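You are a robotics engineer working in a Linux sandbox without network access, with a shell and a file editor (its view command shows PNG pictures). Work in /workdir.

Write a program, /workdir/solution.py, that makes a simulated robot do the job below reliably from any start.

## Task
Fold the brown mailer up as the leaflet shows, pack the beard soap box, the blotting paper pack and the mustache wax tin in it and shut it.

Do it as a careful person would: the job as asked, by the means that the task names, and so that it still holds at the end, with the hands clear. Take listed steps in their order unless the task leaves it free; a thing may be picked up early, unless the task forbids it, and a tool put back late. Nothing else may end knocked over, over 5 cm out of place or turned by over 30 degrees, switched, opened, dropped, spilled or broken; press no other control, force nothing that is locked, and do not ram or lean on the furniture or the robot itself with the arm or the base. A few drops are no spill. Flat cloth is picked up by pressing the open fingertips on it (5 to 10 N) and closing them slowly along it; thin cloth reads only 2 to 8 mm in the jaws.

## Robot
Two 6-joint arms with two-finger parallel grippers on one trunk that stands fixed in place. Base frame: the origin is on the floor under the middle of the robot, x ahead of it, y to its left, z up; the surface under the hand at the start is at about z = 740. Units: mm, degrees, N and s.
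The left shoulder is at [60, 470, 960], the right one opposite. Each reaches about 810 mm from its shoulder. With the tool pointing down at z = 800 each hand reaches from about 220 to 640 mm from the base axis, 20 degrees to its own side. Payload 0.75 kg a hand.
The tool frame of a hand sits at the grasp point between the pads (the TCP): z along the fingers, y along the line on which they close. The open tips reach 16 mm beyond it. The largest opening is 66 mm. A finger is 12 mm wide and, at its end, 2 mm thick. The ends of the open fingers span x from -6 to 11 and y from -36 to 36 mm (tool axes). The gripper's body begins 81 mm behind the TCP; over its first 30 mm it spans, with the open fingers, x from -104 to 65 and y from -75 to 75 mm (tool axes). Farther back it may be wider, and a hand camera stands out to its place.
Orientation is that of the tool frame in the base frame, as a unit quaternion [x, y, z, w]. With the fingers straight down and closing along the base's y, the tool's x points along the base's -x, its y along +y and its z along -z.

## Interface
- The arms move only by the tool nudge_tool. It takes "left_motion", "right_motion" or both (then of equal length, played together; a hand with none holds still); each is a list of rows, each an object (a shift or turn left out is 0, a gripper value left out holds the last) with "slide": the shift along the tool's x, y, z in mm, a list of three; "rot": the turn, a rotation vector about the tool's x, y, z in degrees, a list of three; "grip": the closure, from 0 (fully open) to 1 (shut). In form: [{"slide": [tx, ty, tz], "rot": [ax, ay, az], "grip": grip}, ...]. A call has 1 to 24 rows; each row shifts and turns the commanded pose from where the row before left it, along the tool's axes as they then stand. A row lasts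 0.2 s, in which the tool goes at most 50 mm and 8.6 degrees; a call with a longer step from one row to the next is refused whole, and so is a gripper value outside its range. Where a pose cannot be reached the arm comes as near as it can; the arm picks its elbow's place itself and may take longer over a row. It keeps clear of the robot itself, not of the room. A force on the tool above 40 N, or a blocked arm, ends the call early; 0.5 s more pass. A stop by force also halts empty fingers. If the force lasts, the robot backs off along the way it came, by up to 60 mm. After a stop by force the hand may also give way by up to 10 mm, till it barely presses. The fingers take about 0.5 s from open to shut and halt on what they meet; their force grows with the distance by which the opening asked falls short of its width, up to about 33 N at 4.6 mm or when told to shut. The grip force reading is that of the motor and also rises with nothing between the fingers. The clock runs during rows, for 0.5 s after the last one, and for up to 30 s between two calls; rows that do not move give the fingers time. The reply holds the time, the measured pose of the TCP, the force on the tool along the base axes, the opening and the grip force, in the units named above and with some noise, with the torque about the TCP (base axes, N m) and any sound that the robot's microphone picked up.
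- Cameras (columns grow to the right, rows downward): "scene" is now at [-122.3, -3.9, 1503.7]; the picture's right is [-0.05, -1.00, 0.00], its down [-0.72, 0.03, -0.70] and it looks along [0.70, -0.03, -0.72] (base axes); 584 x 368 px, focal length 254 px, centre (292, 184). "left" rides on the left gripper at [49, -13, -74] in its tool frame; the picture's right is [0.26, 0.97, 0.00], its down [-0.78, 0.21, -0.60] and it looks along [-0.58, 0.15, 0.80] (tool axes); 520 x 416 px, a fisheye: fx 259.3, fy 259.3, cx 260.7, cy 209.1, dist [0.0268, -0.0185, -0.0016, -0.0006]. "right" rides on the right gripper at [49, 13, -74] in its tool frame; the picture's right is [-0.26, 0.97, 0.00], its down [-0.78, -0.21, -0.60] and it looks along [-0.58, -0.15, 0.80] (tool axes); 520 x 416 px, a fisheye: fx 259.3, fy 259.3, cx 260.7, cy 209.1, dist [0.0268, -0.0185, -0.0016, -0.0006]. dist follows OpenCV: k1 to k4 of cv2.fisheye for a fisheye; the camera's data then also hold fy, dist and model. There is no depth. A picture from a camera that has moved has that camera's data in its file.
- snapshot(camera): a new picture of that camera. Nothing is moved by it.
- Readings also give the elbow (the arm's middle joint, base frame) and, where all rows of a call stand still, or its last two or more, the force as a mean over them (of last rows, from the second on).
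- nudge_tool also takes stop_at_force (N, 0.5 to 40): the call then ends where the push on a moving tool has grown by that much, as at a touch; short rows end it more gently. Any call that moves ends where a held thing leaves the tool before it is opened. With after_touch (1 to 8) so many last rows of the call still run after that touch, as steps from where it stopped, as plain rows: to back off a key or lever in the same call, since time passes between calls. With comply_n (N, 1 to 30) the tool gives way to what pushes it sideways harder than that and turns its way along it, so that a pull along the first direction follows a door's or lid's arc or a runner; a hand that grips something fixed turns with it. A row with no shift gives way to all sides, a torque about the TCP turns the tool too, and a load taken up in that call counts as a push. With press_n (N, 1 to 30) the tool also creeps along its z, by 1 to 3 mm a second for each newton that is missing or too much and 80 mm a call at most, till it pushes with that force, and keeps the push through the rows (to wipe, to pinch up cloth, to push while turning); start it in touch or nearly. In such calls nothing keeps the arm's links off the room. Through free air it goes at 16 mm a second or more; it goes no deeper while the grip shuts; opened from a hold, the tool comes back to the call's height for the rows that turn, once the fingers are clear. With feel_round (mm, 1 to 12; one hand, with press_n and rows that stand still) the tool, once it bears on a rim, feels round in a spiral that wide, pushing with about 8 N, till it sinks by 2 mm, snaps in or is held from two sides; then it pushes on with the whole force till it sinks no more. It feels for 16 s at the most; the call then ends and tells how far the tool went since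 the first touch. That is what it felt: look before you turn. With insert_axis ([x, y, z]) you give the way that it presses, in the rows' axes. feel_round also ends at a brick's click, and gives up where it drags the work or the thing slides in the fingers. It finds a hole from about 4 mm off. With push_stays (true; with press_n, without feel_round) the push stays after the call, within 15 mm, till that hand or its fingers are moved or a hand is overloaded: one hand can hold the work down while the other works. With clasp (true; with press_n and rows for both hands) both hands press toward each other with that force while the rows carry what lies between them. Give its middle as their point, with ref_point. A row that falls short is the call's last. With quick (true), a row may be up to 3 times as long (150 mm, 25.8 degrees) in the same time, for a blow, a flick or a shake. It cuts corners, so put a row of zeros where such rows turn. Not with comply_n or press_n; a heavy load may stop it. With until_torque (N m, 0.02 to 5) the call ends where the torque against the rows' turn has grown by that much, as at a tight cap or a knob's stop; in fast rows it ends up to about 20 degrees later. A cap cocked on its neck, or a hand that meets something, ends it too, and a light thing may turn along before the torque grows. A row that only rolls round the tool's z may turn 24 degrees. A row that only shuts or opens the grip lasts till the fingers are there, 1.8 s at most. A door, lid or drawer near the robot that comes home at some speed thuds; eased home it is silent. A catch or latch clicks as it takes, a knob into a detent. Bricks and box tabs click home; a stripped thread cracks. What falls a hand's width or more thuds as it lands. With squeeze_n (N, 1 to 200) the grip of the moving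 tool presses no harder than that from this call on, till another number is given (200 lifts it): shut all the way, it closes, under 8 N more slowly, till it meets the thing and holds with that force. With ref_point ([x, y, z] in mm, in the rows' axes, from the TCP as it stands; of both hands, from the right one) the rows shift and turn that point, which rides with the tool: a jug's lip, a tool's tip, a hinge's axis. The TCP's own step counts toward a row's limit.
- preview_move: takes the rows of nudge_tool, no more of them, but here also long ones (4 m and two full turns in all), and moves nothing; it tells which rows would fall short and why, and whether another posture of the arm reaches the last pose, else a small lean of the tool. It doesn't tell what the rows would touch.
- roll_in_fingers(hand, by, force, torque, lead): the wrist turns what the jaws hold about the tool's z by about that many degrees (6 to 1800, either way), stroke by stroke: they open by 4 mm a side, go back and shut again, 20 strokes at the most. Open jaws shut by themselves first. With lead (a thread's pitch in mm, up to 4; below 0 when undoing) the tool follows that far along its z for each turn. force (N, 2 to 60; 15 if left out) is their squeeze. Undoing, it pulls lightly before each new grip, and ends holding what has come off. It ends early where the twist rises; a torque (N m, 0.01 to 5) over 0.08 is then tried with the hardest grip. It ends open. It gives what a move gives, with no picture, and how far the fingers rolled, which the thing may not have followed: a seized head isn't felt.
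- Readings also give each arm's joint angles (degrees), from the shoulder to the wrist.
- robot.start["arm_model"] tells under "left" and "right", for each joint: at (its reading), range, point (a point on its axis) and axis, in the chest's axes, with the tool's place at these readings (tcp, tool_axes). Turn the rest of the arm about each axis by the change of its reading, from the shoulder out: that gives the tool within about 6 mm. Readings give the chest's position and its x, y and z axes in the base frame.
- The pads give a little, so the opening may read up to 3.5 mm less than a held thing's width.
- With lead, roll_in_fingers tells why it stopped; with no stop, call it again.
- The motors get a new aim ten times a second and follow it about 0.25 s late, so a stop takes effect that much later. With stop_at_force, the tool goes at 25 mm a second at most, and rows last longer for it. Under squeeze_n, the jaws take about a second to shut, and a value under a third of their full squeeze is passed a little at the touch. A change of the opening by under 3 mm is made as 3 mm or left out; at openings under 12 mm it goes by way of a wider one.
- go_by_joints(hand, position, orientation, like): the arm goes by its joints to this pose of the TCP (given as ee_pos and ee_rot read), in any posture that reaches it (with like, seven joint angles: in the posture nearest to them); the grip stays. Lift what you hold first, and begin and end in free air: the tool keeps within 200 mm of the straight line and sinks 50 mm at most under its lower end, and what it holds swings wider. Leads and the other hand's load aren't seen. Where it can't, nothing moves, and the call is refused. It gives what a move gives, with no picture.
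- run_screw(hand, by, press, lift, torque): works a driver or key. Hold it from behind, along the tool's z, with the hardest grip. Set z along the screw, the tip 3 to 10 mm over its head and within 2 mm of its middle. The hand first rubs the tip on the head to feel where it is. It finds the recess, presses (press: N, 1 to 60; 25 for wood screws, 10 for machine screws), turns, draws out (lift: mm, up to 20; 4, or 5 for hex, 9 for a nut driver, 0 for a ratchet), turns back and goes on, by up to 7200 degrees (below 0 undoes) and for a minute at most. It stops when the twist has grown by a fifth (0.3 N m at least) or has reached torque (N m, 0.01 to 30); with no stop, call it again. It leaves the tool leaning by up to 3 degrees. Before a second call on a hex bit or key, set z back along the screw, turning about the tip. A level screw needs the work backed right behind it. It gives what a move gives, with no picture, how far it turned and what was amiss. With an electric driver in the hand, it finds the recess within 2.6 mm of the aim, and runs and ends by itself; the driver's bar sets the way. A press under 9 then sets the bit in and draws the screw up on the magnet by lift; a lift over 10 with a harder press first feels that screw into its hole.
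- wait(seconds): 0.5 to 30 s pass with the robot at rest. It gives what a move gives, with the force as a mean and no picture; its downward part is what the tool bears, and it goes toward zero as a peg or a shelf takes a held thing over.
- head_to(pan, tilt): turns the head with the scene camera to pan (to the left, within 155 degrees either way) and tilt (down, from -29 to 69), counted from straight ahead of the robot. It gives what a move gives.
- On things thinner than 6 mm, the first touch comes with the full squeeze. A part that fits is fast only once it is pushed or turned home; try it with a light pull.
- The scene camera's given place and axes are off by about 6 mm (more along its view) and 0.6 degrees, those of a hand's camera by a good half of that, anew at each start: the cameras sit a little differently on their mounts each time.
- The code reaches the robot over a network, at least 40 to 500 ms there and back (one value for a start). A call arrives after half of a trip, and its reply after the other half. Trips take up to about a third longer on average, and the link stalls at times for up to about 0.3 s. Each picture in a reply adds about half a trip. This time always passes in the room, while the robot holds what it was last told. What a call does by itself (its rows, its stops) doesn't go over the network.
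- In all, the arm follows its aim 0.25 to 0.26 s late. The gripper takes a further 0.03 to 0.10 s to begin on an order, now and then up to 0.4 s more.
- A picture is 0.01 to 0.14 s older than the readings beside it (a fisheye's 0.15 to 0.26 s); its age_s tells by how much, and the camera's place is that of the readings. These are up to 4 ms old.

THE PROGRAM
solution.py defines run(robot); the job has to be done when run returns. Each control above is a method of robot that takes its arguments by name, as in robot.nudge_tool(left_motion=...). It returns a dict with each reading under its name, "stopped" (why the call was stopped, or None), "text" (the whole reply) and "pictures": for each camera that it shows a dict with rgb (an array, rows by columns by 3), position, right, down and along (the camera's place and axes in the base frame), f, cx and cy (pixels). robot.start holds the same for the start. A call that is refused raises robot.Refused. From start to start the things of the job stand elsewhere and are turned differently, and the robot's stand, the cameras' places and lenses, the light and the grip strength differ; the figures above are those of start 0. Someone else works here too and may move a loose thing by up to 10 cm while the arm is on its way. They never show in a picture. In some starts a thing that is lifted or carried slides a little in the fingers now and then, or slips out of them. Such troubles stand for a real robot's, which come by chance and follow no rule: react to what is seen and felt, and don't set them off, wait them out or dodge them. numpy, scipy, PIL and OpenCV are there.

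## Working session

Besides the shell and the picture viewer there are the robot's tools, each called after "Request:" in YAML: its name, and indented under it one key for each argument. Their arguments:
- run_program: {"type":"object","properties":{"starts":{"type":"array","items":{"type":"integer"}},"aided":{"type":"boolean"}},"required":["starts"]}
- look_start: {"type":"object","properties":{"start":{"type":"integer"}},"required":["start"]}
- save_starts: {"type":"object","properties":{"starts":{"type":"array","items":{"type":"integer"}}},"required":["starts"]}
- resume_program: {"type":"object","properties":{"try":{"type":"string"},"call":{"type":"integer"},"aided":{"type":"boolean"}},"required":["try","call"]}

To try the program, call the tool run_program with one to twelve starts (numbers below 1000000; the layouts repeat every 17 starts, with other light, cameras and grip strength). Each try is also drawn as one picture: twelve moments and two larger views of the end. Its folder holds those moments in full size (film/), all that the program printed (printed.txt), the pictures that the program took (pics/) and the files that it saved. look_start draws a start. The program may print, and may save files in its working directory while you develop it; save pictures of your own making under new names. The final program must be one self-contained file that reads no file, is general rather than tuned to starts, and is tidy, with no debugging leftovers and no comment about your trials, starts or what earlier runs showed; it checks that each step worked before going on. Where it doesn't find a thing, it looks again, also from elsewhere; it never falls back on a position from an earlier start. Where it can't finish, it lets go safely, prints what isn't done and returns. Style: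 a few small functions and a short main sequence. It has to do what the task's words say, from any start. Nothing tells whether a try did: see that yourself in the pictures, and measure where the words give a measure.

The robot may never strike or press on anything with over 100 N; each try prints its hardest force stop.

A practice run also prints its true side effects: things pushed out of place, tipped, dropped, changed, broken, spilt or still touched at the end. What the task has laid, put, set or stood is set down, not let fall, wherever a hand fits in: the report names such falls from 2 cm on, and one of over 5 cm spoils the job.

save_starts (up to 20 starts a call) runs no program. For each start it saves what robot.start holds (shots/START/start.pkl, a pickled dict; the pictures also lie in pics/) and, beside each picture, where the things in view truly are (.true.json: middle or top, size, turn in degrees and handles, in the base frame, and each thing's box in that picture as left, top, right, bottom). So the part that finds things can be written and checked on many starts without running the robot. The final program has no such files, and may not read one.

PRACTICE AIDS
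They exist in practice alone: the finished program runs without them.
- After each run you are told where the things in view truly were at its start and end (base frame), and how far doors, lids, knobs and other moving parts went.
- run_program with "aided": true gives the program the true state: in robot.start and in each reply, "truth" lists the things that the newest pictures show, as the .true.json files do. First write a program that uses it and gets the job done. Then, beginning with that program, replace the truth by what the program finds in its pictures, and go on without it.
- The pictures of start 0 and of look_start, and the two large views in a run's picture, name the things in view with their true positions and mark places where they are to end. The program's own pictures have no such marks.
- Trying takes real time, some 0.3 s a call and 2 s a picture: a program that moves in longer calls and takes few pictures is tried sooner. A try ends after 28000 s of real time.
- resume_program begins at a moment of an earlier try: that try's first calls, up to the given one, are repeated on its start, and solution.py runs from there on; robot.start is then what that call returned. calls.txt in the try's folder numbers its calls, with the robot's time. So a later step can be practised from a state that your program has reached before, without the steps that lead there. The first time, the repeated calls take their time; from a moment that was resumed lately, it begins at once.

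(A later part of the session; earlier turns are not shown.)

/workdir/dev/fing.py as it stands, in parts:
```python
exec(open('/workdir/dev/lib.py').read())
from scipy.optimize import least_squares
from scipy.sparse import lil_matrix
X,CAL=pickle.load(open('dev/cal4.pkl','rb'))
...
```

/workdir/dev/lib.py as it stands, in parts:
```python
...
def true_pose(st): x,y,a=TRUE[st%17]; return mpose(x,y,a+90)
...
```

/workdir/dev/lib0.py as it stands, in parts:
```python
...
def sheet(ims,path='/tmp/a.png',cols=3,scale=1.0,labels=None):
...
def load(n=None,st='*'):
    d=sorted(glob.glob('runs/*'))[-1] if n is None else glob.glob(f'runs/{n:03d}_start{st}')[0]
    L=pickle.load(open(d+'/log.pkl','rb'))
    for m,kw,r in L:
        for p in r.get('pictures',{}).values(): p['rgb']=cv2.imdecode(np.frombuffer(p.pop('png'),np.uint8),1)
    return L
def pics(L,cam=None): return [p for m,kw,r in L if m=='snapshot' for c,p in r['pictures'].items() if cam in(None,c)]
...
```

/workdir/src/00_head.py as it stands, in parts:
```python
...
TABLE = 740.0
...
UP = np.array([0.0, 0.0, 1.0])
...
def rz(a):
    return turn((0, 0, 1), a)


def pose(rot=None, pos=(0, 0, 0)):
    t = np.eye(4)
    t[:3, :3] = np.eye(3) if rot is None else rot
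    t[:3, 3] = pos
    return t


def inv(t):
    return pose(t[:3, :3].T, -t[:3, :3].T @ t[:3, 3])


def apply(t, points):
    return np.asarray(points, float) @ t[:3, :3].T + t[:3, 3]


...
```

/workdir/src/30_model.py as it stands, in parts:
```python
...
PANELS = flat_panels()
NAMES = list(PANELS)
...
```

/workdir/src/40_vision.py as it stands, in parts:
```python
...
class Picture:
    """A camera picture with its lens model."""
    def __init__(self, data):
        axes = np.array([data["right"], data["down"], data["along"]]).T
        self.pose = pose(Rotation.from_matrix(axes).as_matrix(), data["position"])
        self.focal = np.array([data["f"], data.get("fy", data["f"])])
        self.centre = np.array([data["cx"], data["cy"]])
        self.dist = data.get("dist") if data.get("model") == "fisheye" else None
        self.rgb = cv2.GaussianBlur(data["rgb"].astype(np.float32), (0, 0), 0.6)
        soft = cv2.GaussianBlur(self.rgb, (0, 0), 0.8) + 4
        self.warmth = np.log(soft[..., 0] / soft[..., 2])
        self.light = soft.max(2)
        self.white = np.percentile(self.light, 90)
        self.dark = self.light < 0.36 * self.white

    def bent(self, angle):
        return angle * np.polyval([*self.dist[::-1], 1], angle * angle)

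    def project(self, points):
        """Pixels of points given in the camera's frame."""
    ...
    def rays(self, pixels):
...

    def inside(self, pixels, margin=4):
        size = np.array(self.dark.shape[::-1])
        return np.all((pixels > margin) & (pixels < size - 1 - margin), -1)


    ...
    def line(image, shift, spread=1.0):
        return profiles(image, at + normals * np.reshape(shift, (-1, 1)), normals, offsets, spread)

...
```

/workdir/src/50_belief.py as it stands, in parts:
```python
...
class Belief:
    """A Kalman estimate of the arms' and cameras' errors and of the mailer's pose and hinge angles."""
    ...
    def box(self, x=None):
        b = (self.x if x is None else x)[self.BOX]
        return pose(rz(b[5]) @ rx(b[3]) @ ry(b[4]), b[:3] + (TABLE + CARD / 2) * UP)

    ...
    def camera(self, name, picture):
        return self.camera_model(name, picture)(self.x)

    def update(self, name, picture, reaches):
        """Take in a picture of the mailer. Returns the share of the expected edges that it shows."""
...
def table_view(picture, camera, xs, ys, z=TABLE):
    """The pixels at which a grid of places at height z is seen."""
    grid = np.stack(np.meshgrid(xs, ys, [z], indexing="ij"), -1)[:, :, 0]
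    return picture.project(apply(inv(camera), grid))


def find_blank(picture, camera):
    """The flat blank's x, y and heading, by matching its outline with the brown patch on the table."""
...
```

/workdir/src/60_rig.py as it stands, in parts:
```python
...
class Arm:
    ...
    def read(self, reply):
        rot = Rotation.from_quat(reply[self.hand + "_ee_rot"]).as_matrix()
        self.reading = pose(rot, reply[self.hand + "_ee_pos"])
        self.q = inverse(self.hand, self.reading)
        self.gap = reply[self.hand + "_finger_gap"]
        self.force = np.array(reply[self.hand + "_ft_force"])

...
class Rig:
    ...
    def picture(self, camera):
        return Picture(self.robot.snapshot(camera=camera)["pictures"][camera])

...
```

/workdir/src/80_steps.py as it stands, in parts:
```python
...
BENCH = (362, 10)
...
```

```bash
cd /workdir; cat dev/lib0.py | head -60; cat shots/15/pics/000_scene.true.json | python3 -c "
import json,sys
d=json.load(sys.stdin)
T=d if isinstance(d,list) else d.get('things',d)
for t in T:
    if 'now' not in t: print(t)
"; python3 - <<'E'
import json
for s in range(17):
    T=json.load(open(f'/workdir/shots/{s}/pics/000_scene.true.json'))
    T=T if isinstance(T,list) else T['things']
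    print(s,[(t['name'][:9],[round(x) for x in t['centre'][:2]],round(t.get('yaw',0))) for t in T if 'now' not in t and 'centre' in t])
E
```

```text
import numpy as np, pickle, json, cv2
from scipy.spatial.transform import Rotation as Rot
def ray(p,u,v):
    x=(u-p['cx'])/p['f']; y=(v-p['cy'])/p.get('fy',p['f'])
    if p.get('model')=='fisheye':
        x,y=cv2.fisheye.undistortPoints(np.array([[[x,y]]],float),np.eye(3),np.array(p['dist'],float))[0,0]
    return np.array(p['along'])+x*np.array(p['right'])+y*np.array(p['down'])
def hit(p,u,v,z=740):
    r=ray(p,u,v); o=np.array(p['position']); return o+r*(z-o[2])/r[2]
def sheet(ims,path='/tmp/a.png',cols=3,scale=1.0,labels=None):
    ims=[cv2.resize(i,None,fx=scale,fy=scale,interpolation=cv2.INTER_CUBIC if scale>1 else cv2.INTER_AREA) for i in ims]
    H=max(i.shape[0] for i in ims); W=max(i.shape[1] for i in ims)
    rows=(len(ims)+cols-1)//cols
    m=np.zeros((H*rows,W*cols,3),np.uint8)
    for j,i in enumerate(ims):
        i=np.ascontiguousarray(i).copy()
        cv2.putText(i,str(labels[j] if labels else j),(5,18),0,0.55,(255,0,0),2)
        m[(j//cols)*H:(j//cols)*H+i.shape[0],(j%cols)*W:(j%cols)*W+i.shape[1]]=i
    cv2.imwrite(path,m[:,:,::-1])
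def campose(p):
    R=np.array([p['right'],p['down'],p['along']]).T
    U,_,V=np.linalg.svd(R)
    T=np.eye(4); T[:3,:3]=U@V; T[:3,3]=p['position']; return T
def proj(p,Pc):
    if p.get('model')=='fisheye':
        r=np.hypot(Pc[...,0],Pc[...,1])+1e-9; th=np.arctan2(r,Pc[...,2]); k=p['dist']; t2=th*th
        d=th*(1+t2*(k[0]+t2*(k[1]+t2*(k[2]+t2*k[3]))))/r
    else: d=1/np.maximum(Pc[...,2],1e-6)
    return np.stack([p['cx']+p['f']*d*Pc[...,0],p['cy']+p.get('fy',p['f'])*d*Pc[...,1]],-1)
def mframe(x,y,yaw,z=740):
    T=np.eye(4); T[:3,:3]=Rot.from_euler('z',yaw+90,degrees=True).as_matrix(); T[:3,3]=[x,y,z]; return T
def rectify(p,Tmc,z=3,s=2,U=(-140,300),V=(-245,245)):
    u=np.arange(U[1],U[0],-1/s); v=np.arange(V[1],V[0],-1/s)
    uu,vv=np.meshgrid(u,v,indexing='ij')
    P=np.stack([uu,vv,np.full_like(uu,z)],-1)
    Pc=(P-Tmc[:3,3])@Tmc[:3,:3]
    px=proj(p,Pc).astype(np.float32)
    return cv2.remap(p['rgb'],px[...,0],px[...,1],cv2.INTER_CUBIC)
def grid(im,s=2,U=(-140,300),V=(-245,245),step=50):
    im=im.copy()
    for u in range(-100,301,step):
        for v in range(-200,201,step):
            cv2.drawMarker(im,(int((V[1]-v)*s),int((U[1]-u)*s)),(255,0,0),cv2.MARKER_CROSS,7)
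    return im
import glob
def load(n=None,st='*'):
    d=sorted(glob.glob('runs/*'))[-1] if n is None else glob.glob(f'runs/{n:03d}_start{st}')[0]
    L=pickle.load(open(d+'/log.pkl','rb'))
    for m,kw,r in L:
        for p in r.get('pictures',{}).values(): p['rgb']=cv2.imdecode(np.frombuffer(p.pop('png'),np.uint8),1)
    return L
def pics(L,cam=None): return [p for m,kw,r in L if m=='snapshot' for c,p in r['pictures'].items() if cam in(None,c)]
np.set_printoptions(precision=2,suppress=True,linewidth=170)
{'name': 'brown mailer', 'centre': [318.0, -7.0, 741.0], 'size': [186.0, 113.0, 3.0], 'yaw': -86.0, 'tilt': 0, 'foot_top_z': [740.0, 743.0], 'box': [234, 184, 298, 225]}
{'name': 'beard soap box', 'centre': [407.0, 363.0, 750.0], 'size': [66.0, 42.0, 20.0], 'yaw': -117.0, 'tilt': 0, 'foot_top_z': [740.0, 760.0], 'box': [134, 187, 161, 205]}
{'name': 'brown mailer inside', 'top': [322.0, -7.0, 743.0], 'size': [142.0, 86.0], 'yaw': -86.0}
{'name': 'blotting paper pack', 'centre': [553.0, 312.0, 749.0], 'size': [62.0, 38.0, 18.0], 'yaw': 105.0, 'tilt': 0, 'foot_top_z': [740.0, 758.0], 'box': [157, 152, 178, 167]}
{'name': 'mustache wax tin', 'centre': [384.0, -289.0, 749.0], 'size': [41.0, 42.0, 19.0], 'yaw': -163.0, 'tilt': 0, 'foot_top_z': [740.0, 759.0], 'box': [338, 168, 351, 180]}
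0 [('brown mai', [321, 63], -73), ('beard soa', [294, 372], -165), ('blotting ', [563, 300], 128), ('mustache ', [278, -214], -14)]
1 [('brown mai', [326, 64], -79), ('beard soa', [432, 296], -54), ('blotting ', [487, 422], -43), ('mustache ', [432, -266], 56)]
2 [('brown mai', [304, 24], -53), ('beard soa', [506, 433], -14), ('blotting ', [417, 326], 148), ('mustache ', [507, -234], -134)]
3 [('brown mai', [262, 169], -58), ('beard soa', [298, 400], 59), ('blotting ', [432, 460], 112), ('mustache ', [362, -213], -57)]
4 [('brown mai', [298, 93], -116), ('beard soa', [472, 318], 56), ('blotting ', [363, 453], 28), ('mustache ', [289, -332], 94)]
5 [('brown mai', [286, -6], -73), ('beard soa', [555, 398], 2), ('blotting ', [320, 297], 103), ('mustache ', [311, -330], -166)]
6 [('brown mai', [310, 95], -105), ('beard soa', [475, 303], 72), ('blotting ', [359, 413], 150), ('mustache ', [437, -261], -22)]
7 [('brown mai', [288, 36], -80), ('beard soa', [249, 337], 38), ('blotting ', [454, 296], -96), ('mustache ', [487, -277], 139)]
8 [('brown mai', [354, 10], -61), ('beard soa', [413, 421], -25), ('blotting ', [633, 280], -71), ('mustache ', [338, -268], -46)]
9 [('brown mai', [267, 46], -89), ('beard soa', [276, 392], 68), ('blotting ', [404, 303], -137), ('mustache ', [432, -285], -171)]
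10 [('brown mai', [353, 145], -125), ('beard soa', [329, 353], 88), ('blotting ', [505, 416], 64), ('mustache ', [425, -329], 79)]
11 [('brown mai', [357, 73], -57), ('beard soa', [381, 343], -110), ('blotting ', [634, 309], 26), ('mustache ', [283, -375], -97)]
12 [('brown mai', [374, -102], -126), ('beard soa', [598, 322], 32), ('blotting ', [647, 126], -45), ('mustache ', [433, -463], -66)]
13 [('brown mai', [325, 42], -66), ('beard soa', [464, 296], 58), ('blotting ', [521, 386], -4), ('mustache ', [406, -266], 111)]
14 [('brown mai', [351, 27], -101), ('beard soa', [591, 330], -143), ('blotting ', [361, 319], 75), ('mustache ', [457, -262], -69)]
15 [('brown mai', [318, -7], -86), ('beard soa', [407, 363], -117), ('blotting ', [553, 312], 105), ('mustache ', [384, -289], -163)]
16 [('brown mai', [338, 62], -125), ('beard soa', [393, 386], -134), ('blotting ', [291, 294], 72), ('mustache ', [463, -222], -35)]
```

View /workdir/runs/041_start15/film.png

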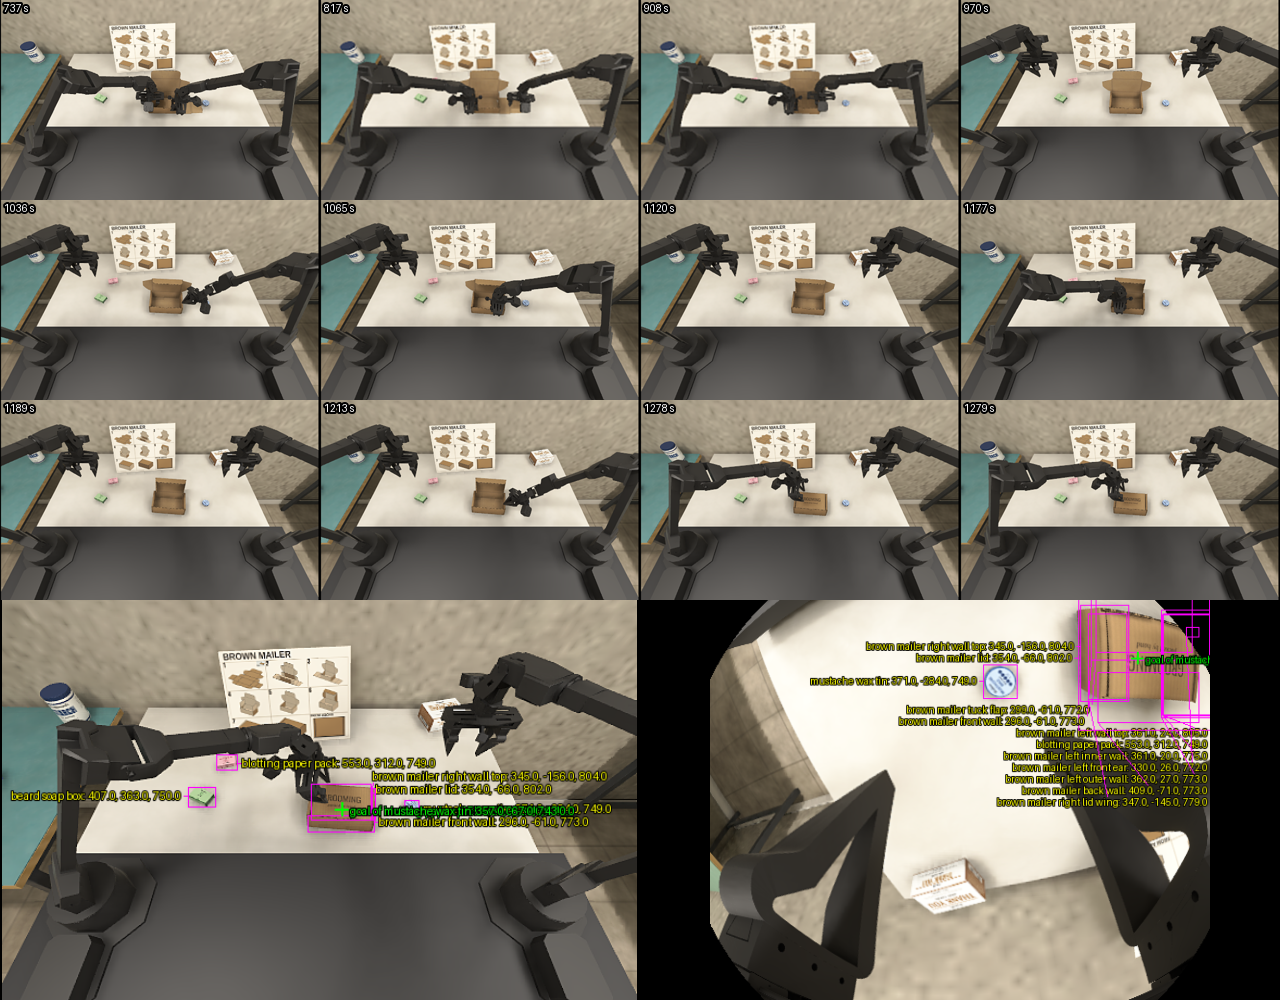

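```bash
cd /workdir; cat > /tmp/c.py <<'E'
exec(open('/workdir/dev/lib.py').read())
rows=[]
for name in ('beard soap box','blotting paper pack','mustache wax tin'):
  for cams in (('scene',),('left','right')):
    ims=[]
    for s in range(17):
        S=pickle.load(open(f'shots/{s}/start.pkl','rb')); im=np.zeros((72,72,3),np.uint8)
        for c in cams:
            T=json.load(open(f'shots/{s}/pics/000_{c}.true.json'))
            T=T if isinstance(T,list) else T['things']
            for t in T:
                if t['name']==name:
                    l,tp,r,b=t['box']; cx,cy=(l+r)//2,(tp+b)//2; h=20 if c=='scene' else 45
                    p=np.pad(S['pictures'][c]['rgb'],((h,h),(h,h),(0,0)))
                    im=cv2.resize(p[cy:cy+2*h,cx:cx+2*h],(72,72),interpolation=cv2.INTER_CUBIC)
        ims.append(im)
    rows.append(np.hstack(ims))
cv2.imwrite('/tmp/a.png',np.vstack(rows)[...,::-1])
E
python3 /tmp/c.py
```

```text
Traceback (most recent call last):
  File "/tmp/c.py", line 13, in <module>
    l,tp,r,b=t['box']; cx,cy=(l+r)//2,(tp+b)//2; h=20 if c=='scene' else 45
             ~^^^^^^^
KeyError: 'box'
```

View /tmp/a.png

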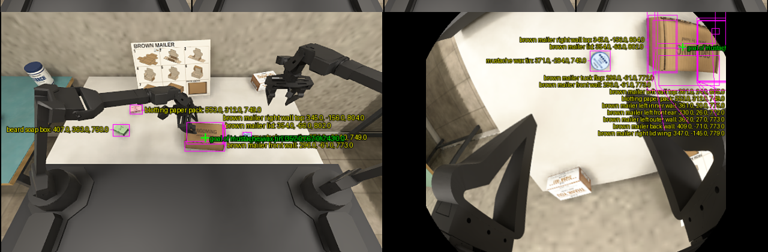

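```bash
cd /workdir; sed -i "s/if t\['name'\]==name:/if t['name']==name and 'box' in t:/" /tmp/c.py; python3 /tmp/c.py
```

```text
Traceback (most recent call last):
  File "/tmp/c.py", line 15, in <module>
    im=cv2.resize(p[cy:cy+2*h,cx:cx+2*h],(72,72),interpolation=cv2.INTER_CUBIC)
cv2.error: OpenCV(4.12.0) /io/opencv/modules/imgproc/src/resize.cpp:4208: error: (-215:Assertion failed) !ssize.empty() in function 'resize'
```

View /tmp/a.png

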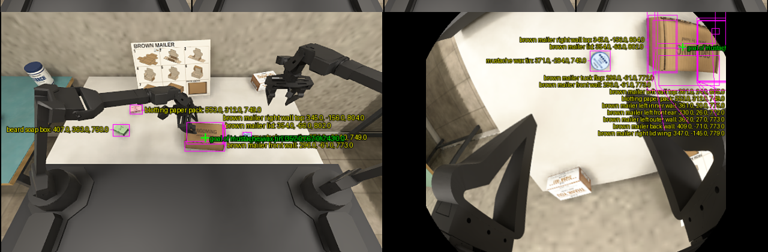

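```bash
cd /workdir; sed -i "s/p=np.pad(S/if not(0<cx<520 and 0<cy<368): continue\n                    p=np.pad(S/" /tmp/c.py; python3 /tmp/c.py && echo ok
```

```text
ok
```

View /tmp/a.png

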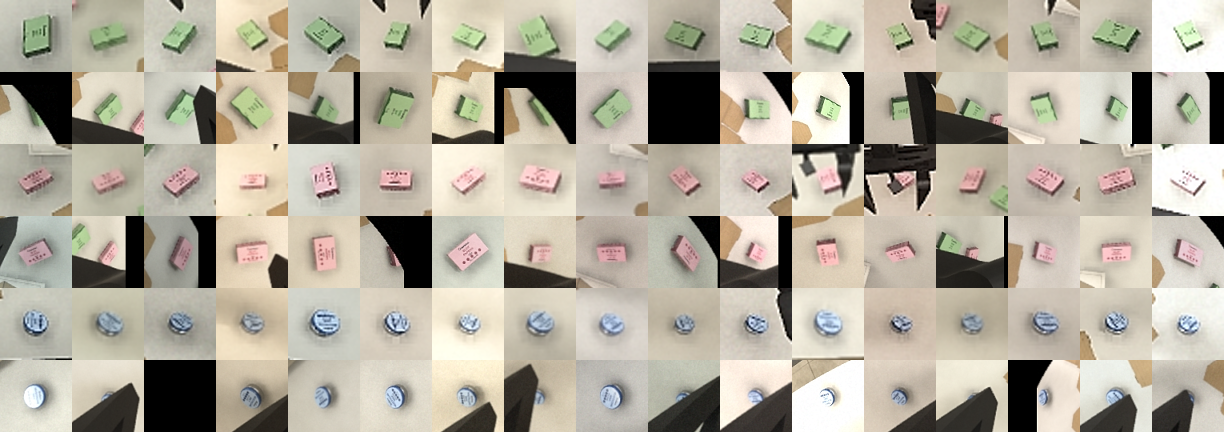

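```bash
cd /workdir; cat > /tmp/c.py <<'E'
exec(open('/workdir/dev/lib.py').read())
im=np.full((500,500,3),255,np.uint8)
cols={'beard soap box':(0,160,0),'blotting paper pack':(255,0,160),'mustache wax tin':(0,0,255),'brown mailer':(150,90,0)}
st={k:[] for k in cols}
for s in range(17):
    S=pickle.load(open(f'shots/{s}/start.pkl','rb'))
    for c in ('scene','left','right'):
        T=json.load(open(f'shots/{s}/pics/000_{c}.true.json')); T=T if isinstance(T,list) else T['things']
        P=Picture(S['pictures'][c]); soft=cv2.GaussianBlur(P.rgb,(0,0),0.8)+4
        ch=np.log(soft[...,[0,2]]/soft[...,1:2]); w=np.median(ch[P.light>=np.percentile(P.light,88)],0); ch=ch-w
        for t in T:
            if t['name'] in cols and 'box' in t:
                l,tp,r,b=[int(v) for v in t['box']]; d=(r-l)//3; e=(b-tp)//3
                if l<0 or tp<0: continue
                q=ch[tp+e:b-e,l+d:r-d].reshape(-1,2); li=P.light[tp+e:b-e,l+d:r-d].ravel()
                q=q[li>.4*P.white]
                if len(q)>3:
                    st[t['name']].append(np.median(q,0))
                    for a,b_ in q[::max(1,len(q)//20)]: cv2.circle(im,(int(250+a*400),int(250-b_*400)),1,cols[t['name']],-1)
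cv2.line(im,(250,0),(250,500),(0,0,0)); cv2.line(im,(0,250),(500,250),(0,0,0))
for k,v in st.items():
    v=np.array(v); ang=np.degrees(np.arctan2(v[:,1],v[:,0])); print(k,len(v),np.median(v,0),np.percentile(ang,[2,10,50,90,98]),np.percentile(np.hypot(*v.T),[2,10,50,90]))
cv2.imwrite('/tmp/a.png',im[...,::-1])
E
python3 /tmp/c.py
```

```text
beard soap box 41 [-0.19 -0.22] [-133.96 -132.68 -130.31 -123.99 -114.88] [0.18 0.27 0.28 0.29]
blotting paper pack 44 [0.24 0.09] [ 5.43 17.09 21.88 25.41 32.17] [0.05 0.18 0.25 0.27]
mustache wax tin 32 [-0.13  0.19] [112.24 118.67 124.47 126.58 136.67] [0.11 0.17 0.23 0.25]
brown mailer 25 [ 0.15 -0.25] [-60.08 -59.7  -58.71 -56.6  -52.75] [0.28 0.28 0.29 0.3 ]
```

View /tmp/a.png

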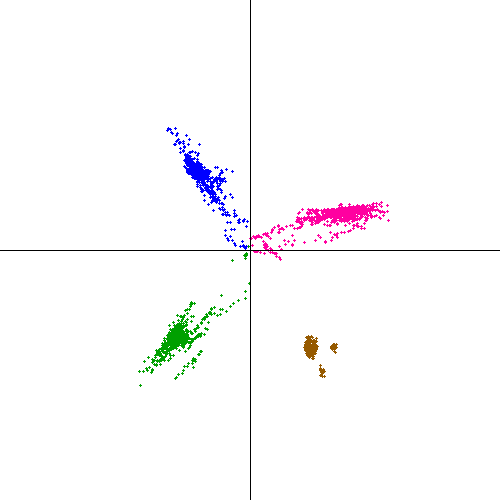

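```bash
cd /workdir; python3 - <<'E'
s=open('src/40_vision.py').read()
s=s.replace("""        self.dark = self.light < 0.36 * self.white
""","""        self.dark = self.light < 0.36 * self.white
        tint = np.log(soft[..., ::2] / soft[..., 1:2]) @ (1, 1j)
        self.tint = tint - np.mean(tint[self.light >= 0.98 * self.white])
""")
s=s.replace("""    def inside(self, pixels""","""    def coloured(self, hue):
        \"\"\"The pixels of a hue: a direction in the plane of log(red / green) and log(blue / green).\"\"\"
        tint = self.tint * np.exp(-1j * np.radians(hue))
        return (tint.real > 0.09) & (np.abs(tint.imag) < 0.5 * tint.real) & (self.light > 0.15 * self.white)

    def inside(self, pixels""")
open('src/40_vision.py','w').write(s)
s=open('src/00_head.py').read()
s=s.replace("from scipy.spatial.transform","from scipy.optimize import least_squares\nfrom scipy.spatial.transform")
open('src/00_head.py','w').write(s)
E
cat > src/55_things.py <<'E'
# ---------------------------------------------------------------- the things to pack

SOAP, PAPER, TIN = "beard soap box", "blotting paper pack", "mustache wax tin"
SIZE = {SOAP: (66, 42, 20), PAPER: (62, 38, 18), TIN: (41, 41, 19)}
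HUE = {SOAP: -130, PAPER: 22, TIN: 124}
COMPASS = np.array([rz(a)[:2, 0] for a in range(0, 360, 15)])


class Sighting:
    """A thing as it lies: the middle of its foot, the heading of its length, and its length, width and height."""

    def __init__(self, name, size, place, heading):
        self.name, self.size, self.place, self.heading = name, size, np.array(place, float), heading

    def corners(self):
        round_ = self.size[0] == self.size[1]
        foot = COMPASS if round_ else np.array([(1, 1), (1, 0), (1, -1), (-1, -1), (-1, 0), (-1, 1)])
        points = [(*(p * self.size[:2] / 2), z) for p in foot for z in (0, self.size[2])]
        return apply(pose(rz(self.heading), self.place), points)


def patches(picture, camera, name, level):
    """The patches of a thing's colour that could be it: where each lies, its pixels, and mm to a pixel there."""
    mask = cv2.morphologyEx(picture.coloured(HUE[name]).astype(np.uint8), cv2.MORPH_CLOSE, np.ones((3, 3)))
    for contour in cv2.findContours(mask, cv2.RETR_EXTERNAL, cv2.CHAIN_APPROX_NONE)[0]:
        pixels = contour[:, 0].astype(float)
        ray = camera[:3, :3] @ picture.rays(pixels.mean(0))
        distance = (level + 10 - camera[2, 3]) / min(ray[2], -1e-3)
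        place, scale = camera[:3, 3] + distance * ray - 10 * UP, distance / picture.focal[0]
        if 250 < cv2.contourArea(contour) * scale ** 2 < 8000 and 130 < place[0] < 800 and abs(place[1]) < 620:
            yield place, pixels, scale


def find_thing(picture, camera, name, level=TABLE):
    """The thing's outline fitted to the patch of its colour; None unless all of it shows."""
    length, width, height = SIZE[name]
    lies = [(length, width, height)] + [(length, height, width), (width, height, length)] * (name != TIN)
    best, lowest = None, np.inf
    for place, pixels, scale in patches(picture, camera, name, level):
        extent = (pixels @ COMPASS.T).max(0) + 0.4

        def misfit(x, size):
            corners = Sighting(name, size, (x[0], x[1], level), x[2]).corners()
            return (picture.project(apply(inv(camera), corners)) @ COMPASS.T).max(0) - extent

        for size in lies:
            headings = sorted(range(0, 180, 15), key=lambda a: np.std(misfit([*place[:2], a], size)))
            fit = least_squares(misfit, [*place[:2], headings[0]], args=(size,), x_scale=(1, 1, 3), max_nfev=12)
            miss = np.sqrt(np.mean(fit.fun ** 2)) * scale / (1.2 + scale) * (1 if size == lies[0] else 2)
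            if miss < min(lowest, 1.3):
                best, lowest = Sighting(name, size, (*fit.x[:2], level), fit.x[2]), miss
                best.miss = miss
    return best


E
cat > /tmp/c.py <<'E'
exec(open('/workdir/dev/lib.py').read())
import time
t0=time.process_time()
for s in range(17):
    S=pickle.load(open(f'shots/{s}/start.pkl','rb')); out=[]
    TT={t['name']:t for c in ('scene','left','right') for t in json.load(open(f'shots/{s}/pics/000_{c}.true.json'))}
    for c in ('scene','left','right'):
        P=Picture(S['pictures'][c])
        for n in SIZE:
            f=find_thing(P,P.pose,n); t=TT[n]
            if f: out.append(f"{c[0]}{n[1]} {np.hypot(*(f.place[:2]-t['centre'][:2])):.0f}/{((f.heading-t['yaw']+90)%180-90)*(n!=TIN):.0f}/{f.miss:.1f}"+('' if f.size==SIZE[n] else '!'))
            elif c=='scene': out.append(f'{c[0]}{n[1]} NONE')
    print(s,' | '.join(out))
print(time.process_time()-t0)
E
python3 /tmp/c.py
```

```text
Traceback (most recent call last):
  File "/tmp/c.py", line 6, in <module>
    TT={t['name']:t for c in ('scene','left','right') for t in json.load(open(f'shots/{s}/pics/000_{c}.true.json'))}
        ~^^^^^^^^
TypeError: string indices must be integers, not 'str'
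```

```bash
cd /workdir; sed -i "s/\.true\.json'))}/.true.json'))['things']}/" /tmp/c.py; python3 /tmp/c.py
```

```text
0 se 10/-1/0.2 | sl 12/8/0.3 | su 2/0/0.4 | le 7/3/0.7 | ll 14/2/0.3
1 se 19/-3/0.5 | sl 22/3/0.5 | su 15/-0/0.5 | le 16/-2/0.2 | ll 18/-1/0.8 | re 20/-1/0.4 | rl 24/-1/0.4
2 se 22/1/0.5 | sl 21/2/0.4 | su 24/0/0.4 | le 30/6/1.1 | ll 25/1/0.5 | rl 22/-0/0.3
3 se 7/1/0.7 | sl 3/-5/0.8 | su 7/-0/0.2 | le 18/1/0.4 | ll 23/1/0.9 | ru 11/-0/0.9
4 se 15/1/0.2 | sl 11/-4/0.4 | su 26/-0/0.4 | le 17/-0/0.3 | ll 19/-0/0.3 | re 20/6/1.1 | ru 23/0/0.6
5 se 4/-2/0.4 | sl 4/-1/0.3 | su 4/-0/0.3 | le 11/-5/0.3 | ru 24/0/0.9
6 se 11/0/0.3 | sl 8/2/0.6 | su 12/0/0.8 | le 11/0/0.4 | ll 10/0/0.5 | re 6/1/0.4 | ru 16/-0/1.1
7 se 14/-2/0.7 | sl 14/1/0.4 | su 15/0/0.5 | ll 10/-2/0.5 | rl 28/3/0.3
8 se 11/7/0.5 | sl 12/0/0.4 | su 8/0/0.4 | le 27/-3/0.3 | ll 22/-3/0.4 | ru 12/0/0.9
9 se 9/5/0.6 | sl 9/1/0.6 | su 8/0/0.5 | ll 6/2/0.6 | rl 43/8/0.6
10 se 7/2/0.4 | sl 9/1/0.2 | su 8/-0/0.4 | le 26/2/0.4 | ll 27/2/0.3 | re 28/4/0.6 | rl 31/5/0.4 | ru 15/-0/1.1
11 se 9/3/0.4 | sl 11/2/0.5 | su 9/0/0.4 | le 13/-3/0.7 | ll 21/-2/0.4 | re 36/2/0.4
12 se 14/-2/0.5 | sl 20/-90/0.5 | su 5/0/0.5 | le 33/-6/0.4 | ll 9/-6/0.6 | ru 17/-0/0.8
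13 se 15/3/0.3 | sl 16/0/0.4 | su 17/0/0.5 | le 19/2/0.3 | ll 16/0/0.3 | re 16/8/1.1
14 se 6/1/0.5 | sl 5/0/0.4 | su 3/0/0.6 | le 40/-4/0.5 | ll 33/-4/0.2 | rl 19/1/0.7
15 se 7/3/0.4 | sl 7/-3/0.4 | su 7/0/0.3 | le 21/3/0.8 | ll 20/2/0.7 | re 10/3/0.7
16 se 7/-1/0.7 | sl NONE | su 5/0/0.5 | le 14/4/0.5 | re 29/-1/0.4 | rl 25/-0/0.3
3.469933222
```

```bash
cd /workdir; python3 - <<'E'
s=open('src/40_vision.py').read()
s=s.replace("def coloured(self, hue):","def coloured(self, hue, strength=0.09):").replace("(tint.real > 0.09)","(tint.real > strength)")
open('src/40_vision.py','w').write(s)
s=open('src/55_things.py').read()
s=s.replace("""    mask = cv2.morphologyEx(picture.coloured(HUE[name]).astype(np.uint8), cv2.MORPH_CLOSE, np.ones((3, 3)))
""","""    mask = picture.coloured(HUE[name], 0.04 if picture.white > 250 else 0.09)
    mask = cv2.morphologyEx(mask.astype(np.uint8), cv2.MORPH_CLOSE, np.ones((3, 3)))
""")
open('src/55_things.py','w').write(s)
E
python3 /tmp/c.py | tail -8; python3 - <<'E'
exec(open('/workdir/dev/lib.py').read())
ims=[pickle.load(open(f'shots/{s}/start.pkl','rb'))['pictures']['scene']['rgb'][40:280,70:510] for s in (3,8,10,11,12,16)]
sheet(ims,cols=3,labels=(3,8,10,11,12,16))
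E
```

```text
10 se 7/2/0.4 | sl 9/1/0.2 | su 8/-0/0.4 | le 26/2/0.4 | ll 27/2/0.3 | re 28/6/0.5 | rl 1052/56/1.1 | ru 15/-0/1.0
11 se 9/3/0.4 | sl 11/2/0.5 | su 9/0/0.4 | le 13/-3/0.7 | ll 21/-2/0.4 | re 37/3/0.5 | ru 26/0/1.2
12 se 14/-2/0.5 | sl 20/-90/0.5 | su 5/0/0.5 | le 33/-6/0.4 | ll 9/-6/0.6 | ru 17/-0/0.8
13 se 15/3/0.3 | sl 16/0/0.4 | su 17/0/0.5 | le 19/2/0.3 | ll 16/0/0.3 | re 16/8/1.1
14 se 6/1/0.5 | sl 5/0/0.4 | su 3/0/0.6 | le 40/-4/1.1 | ll 33/-4/0.9 | lu 59/0/0.8 | rl 19/1/0.7
15 se 7/3/0.4 | sl 7/-3/0.4 | su 7/0/0.3 | le 21/3/0.8 | ll 20/2/0.7 | re 10/3/0.7
16 se 7/-1/0.7 | sl NONE | su 5/0/0.5 | le 14/4/0.3 | ll 9/3/0.4 | re 29/-1/0.4 | rl 25/-0/0.3
4.05752283
```

View /tmp/a.png

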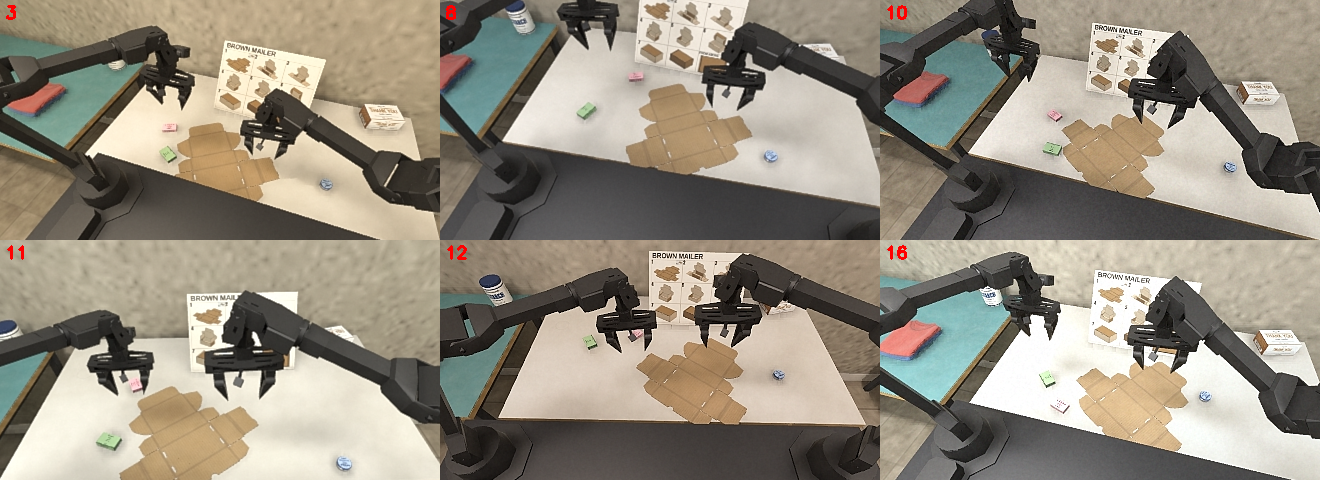

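```bash
cd /workdir; cat > /tmp/c2.py <<'E'
exec(open('/workdir/dev/lib.py').read())
ims=[]
for s in range(17):
    S=pickle.load(open(f'shots/{s}/start.pkl','rb')); P=Picture(S['pictures']['scene'])
    x,y,h=find_blank(P,P.pose); B=Belief(); B.x[B.BOX]=x,y,0,0,0,h; B.update('scene',P,(7,4,3,2))
    cam=true_pose(s)@inv(B.box())@B.camera('scene',P)
    xs,ys=np.arange(860,100,-4.),np.arange(560,-560,-4.)
    px=table_view(P,cam,xs,ys).astype(np.float32); im=cv2.remap(S['pictures']['scene']['rgb'],px[...,0],px[...,1],cv2.INTER_LINEAR)
    for n in NAMES:
        o=np.array(PANELS[n][3])+BENCH; cv2.polylines(im,[np.c_[(560-o[:,1])/4,(860-o[:,0])/4].round().astype(np.int32)],True,(0,0,255),1)
    ims.append(im)
sheet(ims,cols=5)
E
python3 /tmp/c2.py
```

```text
(no output)
```

View /tmp/a.png

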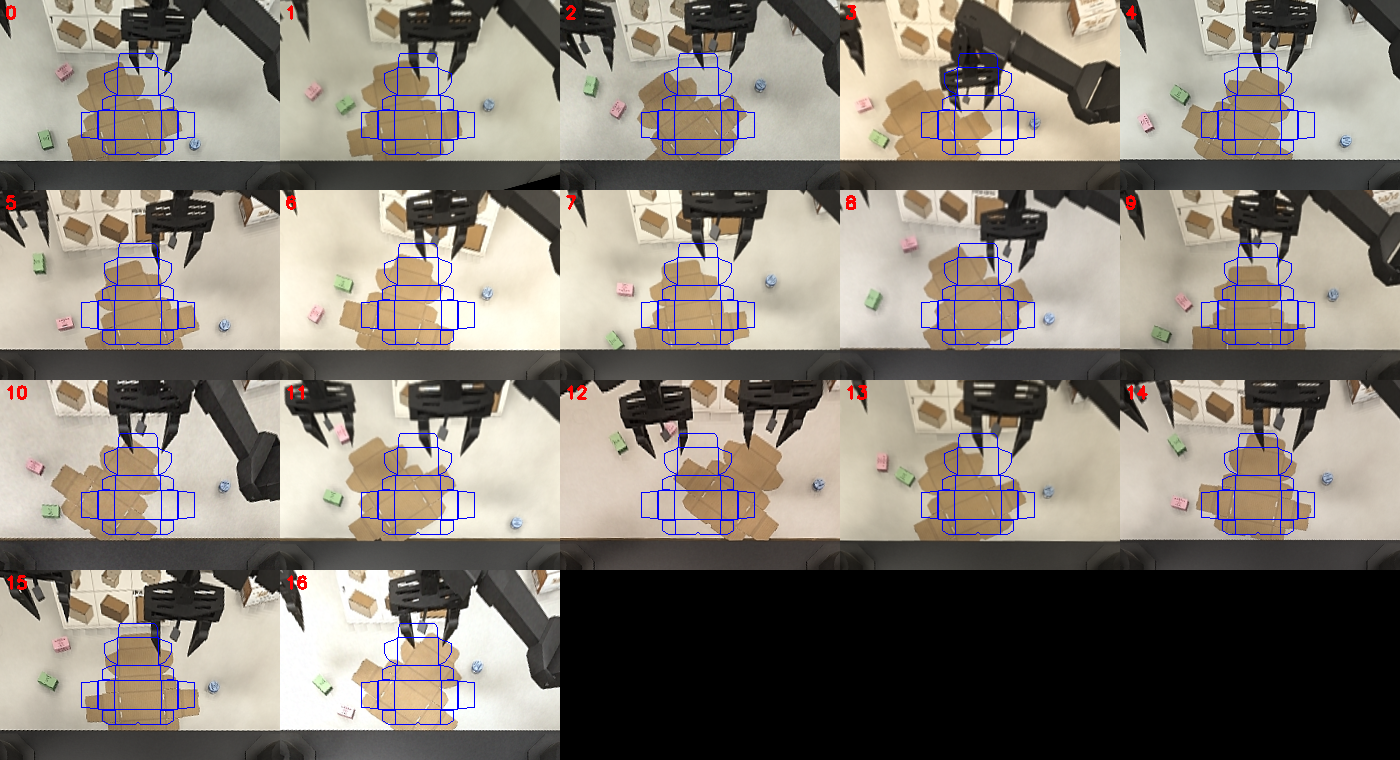

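```bash
cd /workdir; cat > /tmp/c3.py <<'E'
exec(open('/workdir/dev/lib.py').read())
L=load(19,15); P=pics(L,'scene'); ims=[cv2.resize(P[-1]['rgb'][20:230,150:420],(540,420),interpolation=cv2.INTER_CUBIC)]
for s,c in ((3,'right'),(6,'right'),(3,'left'),(6,'left'),(4,'right')):
    ims.append(pickle.load(open(f'shots/{s}/start.pkl','rb'))['pictures'][c]['rgb'])
sheet(ims,cols=3,scale=.8)
E
python3 /tmp/c3.py; cat runs/041_start15/printed.txt | head -5; grep -il leaflet shots/*/pics/*.true.json | head -3
```

```text
(no output)
```

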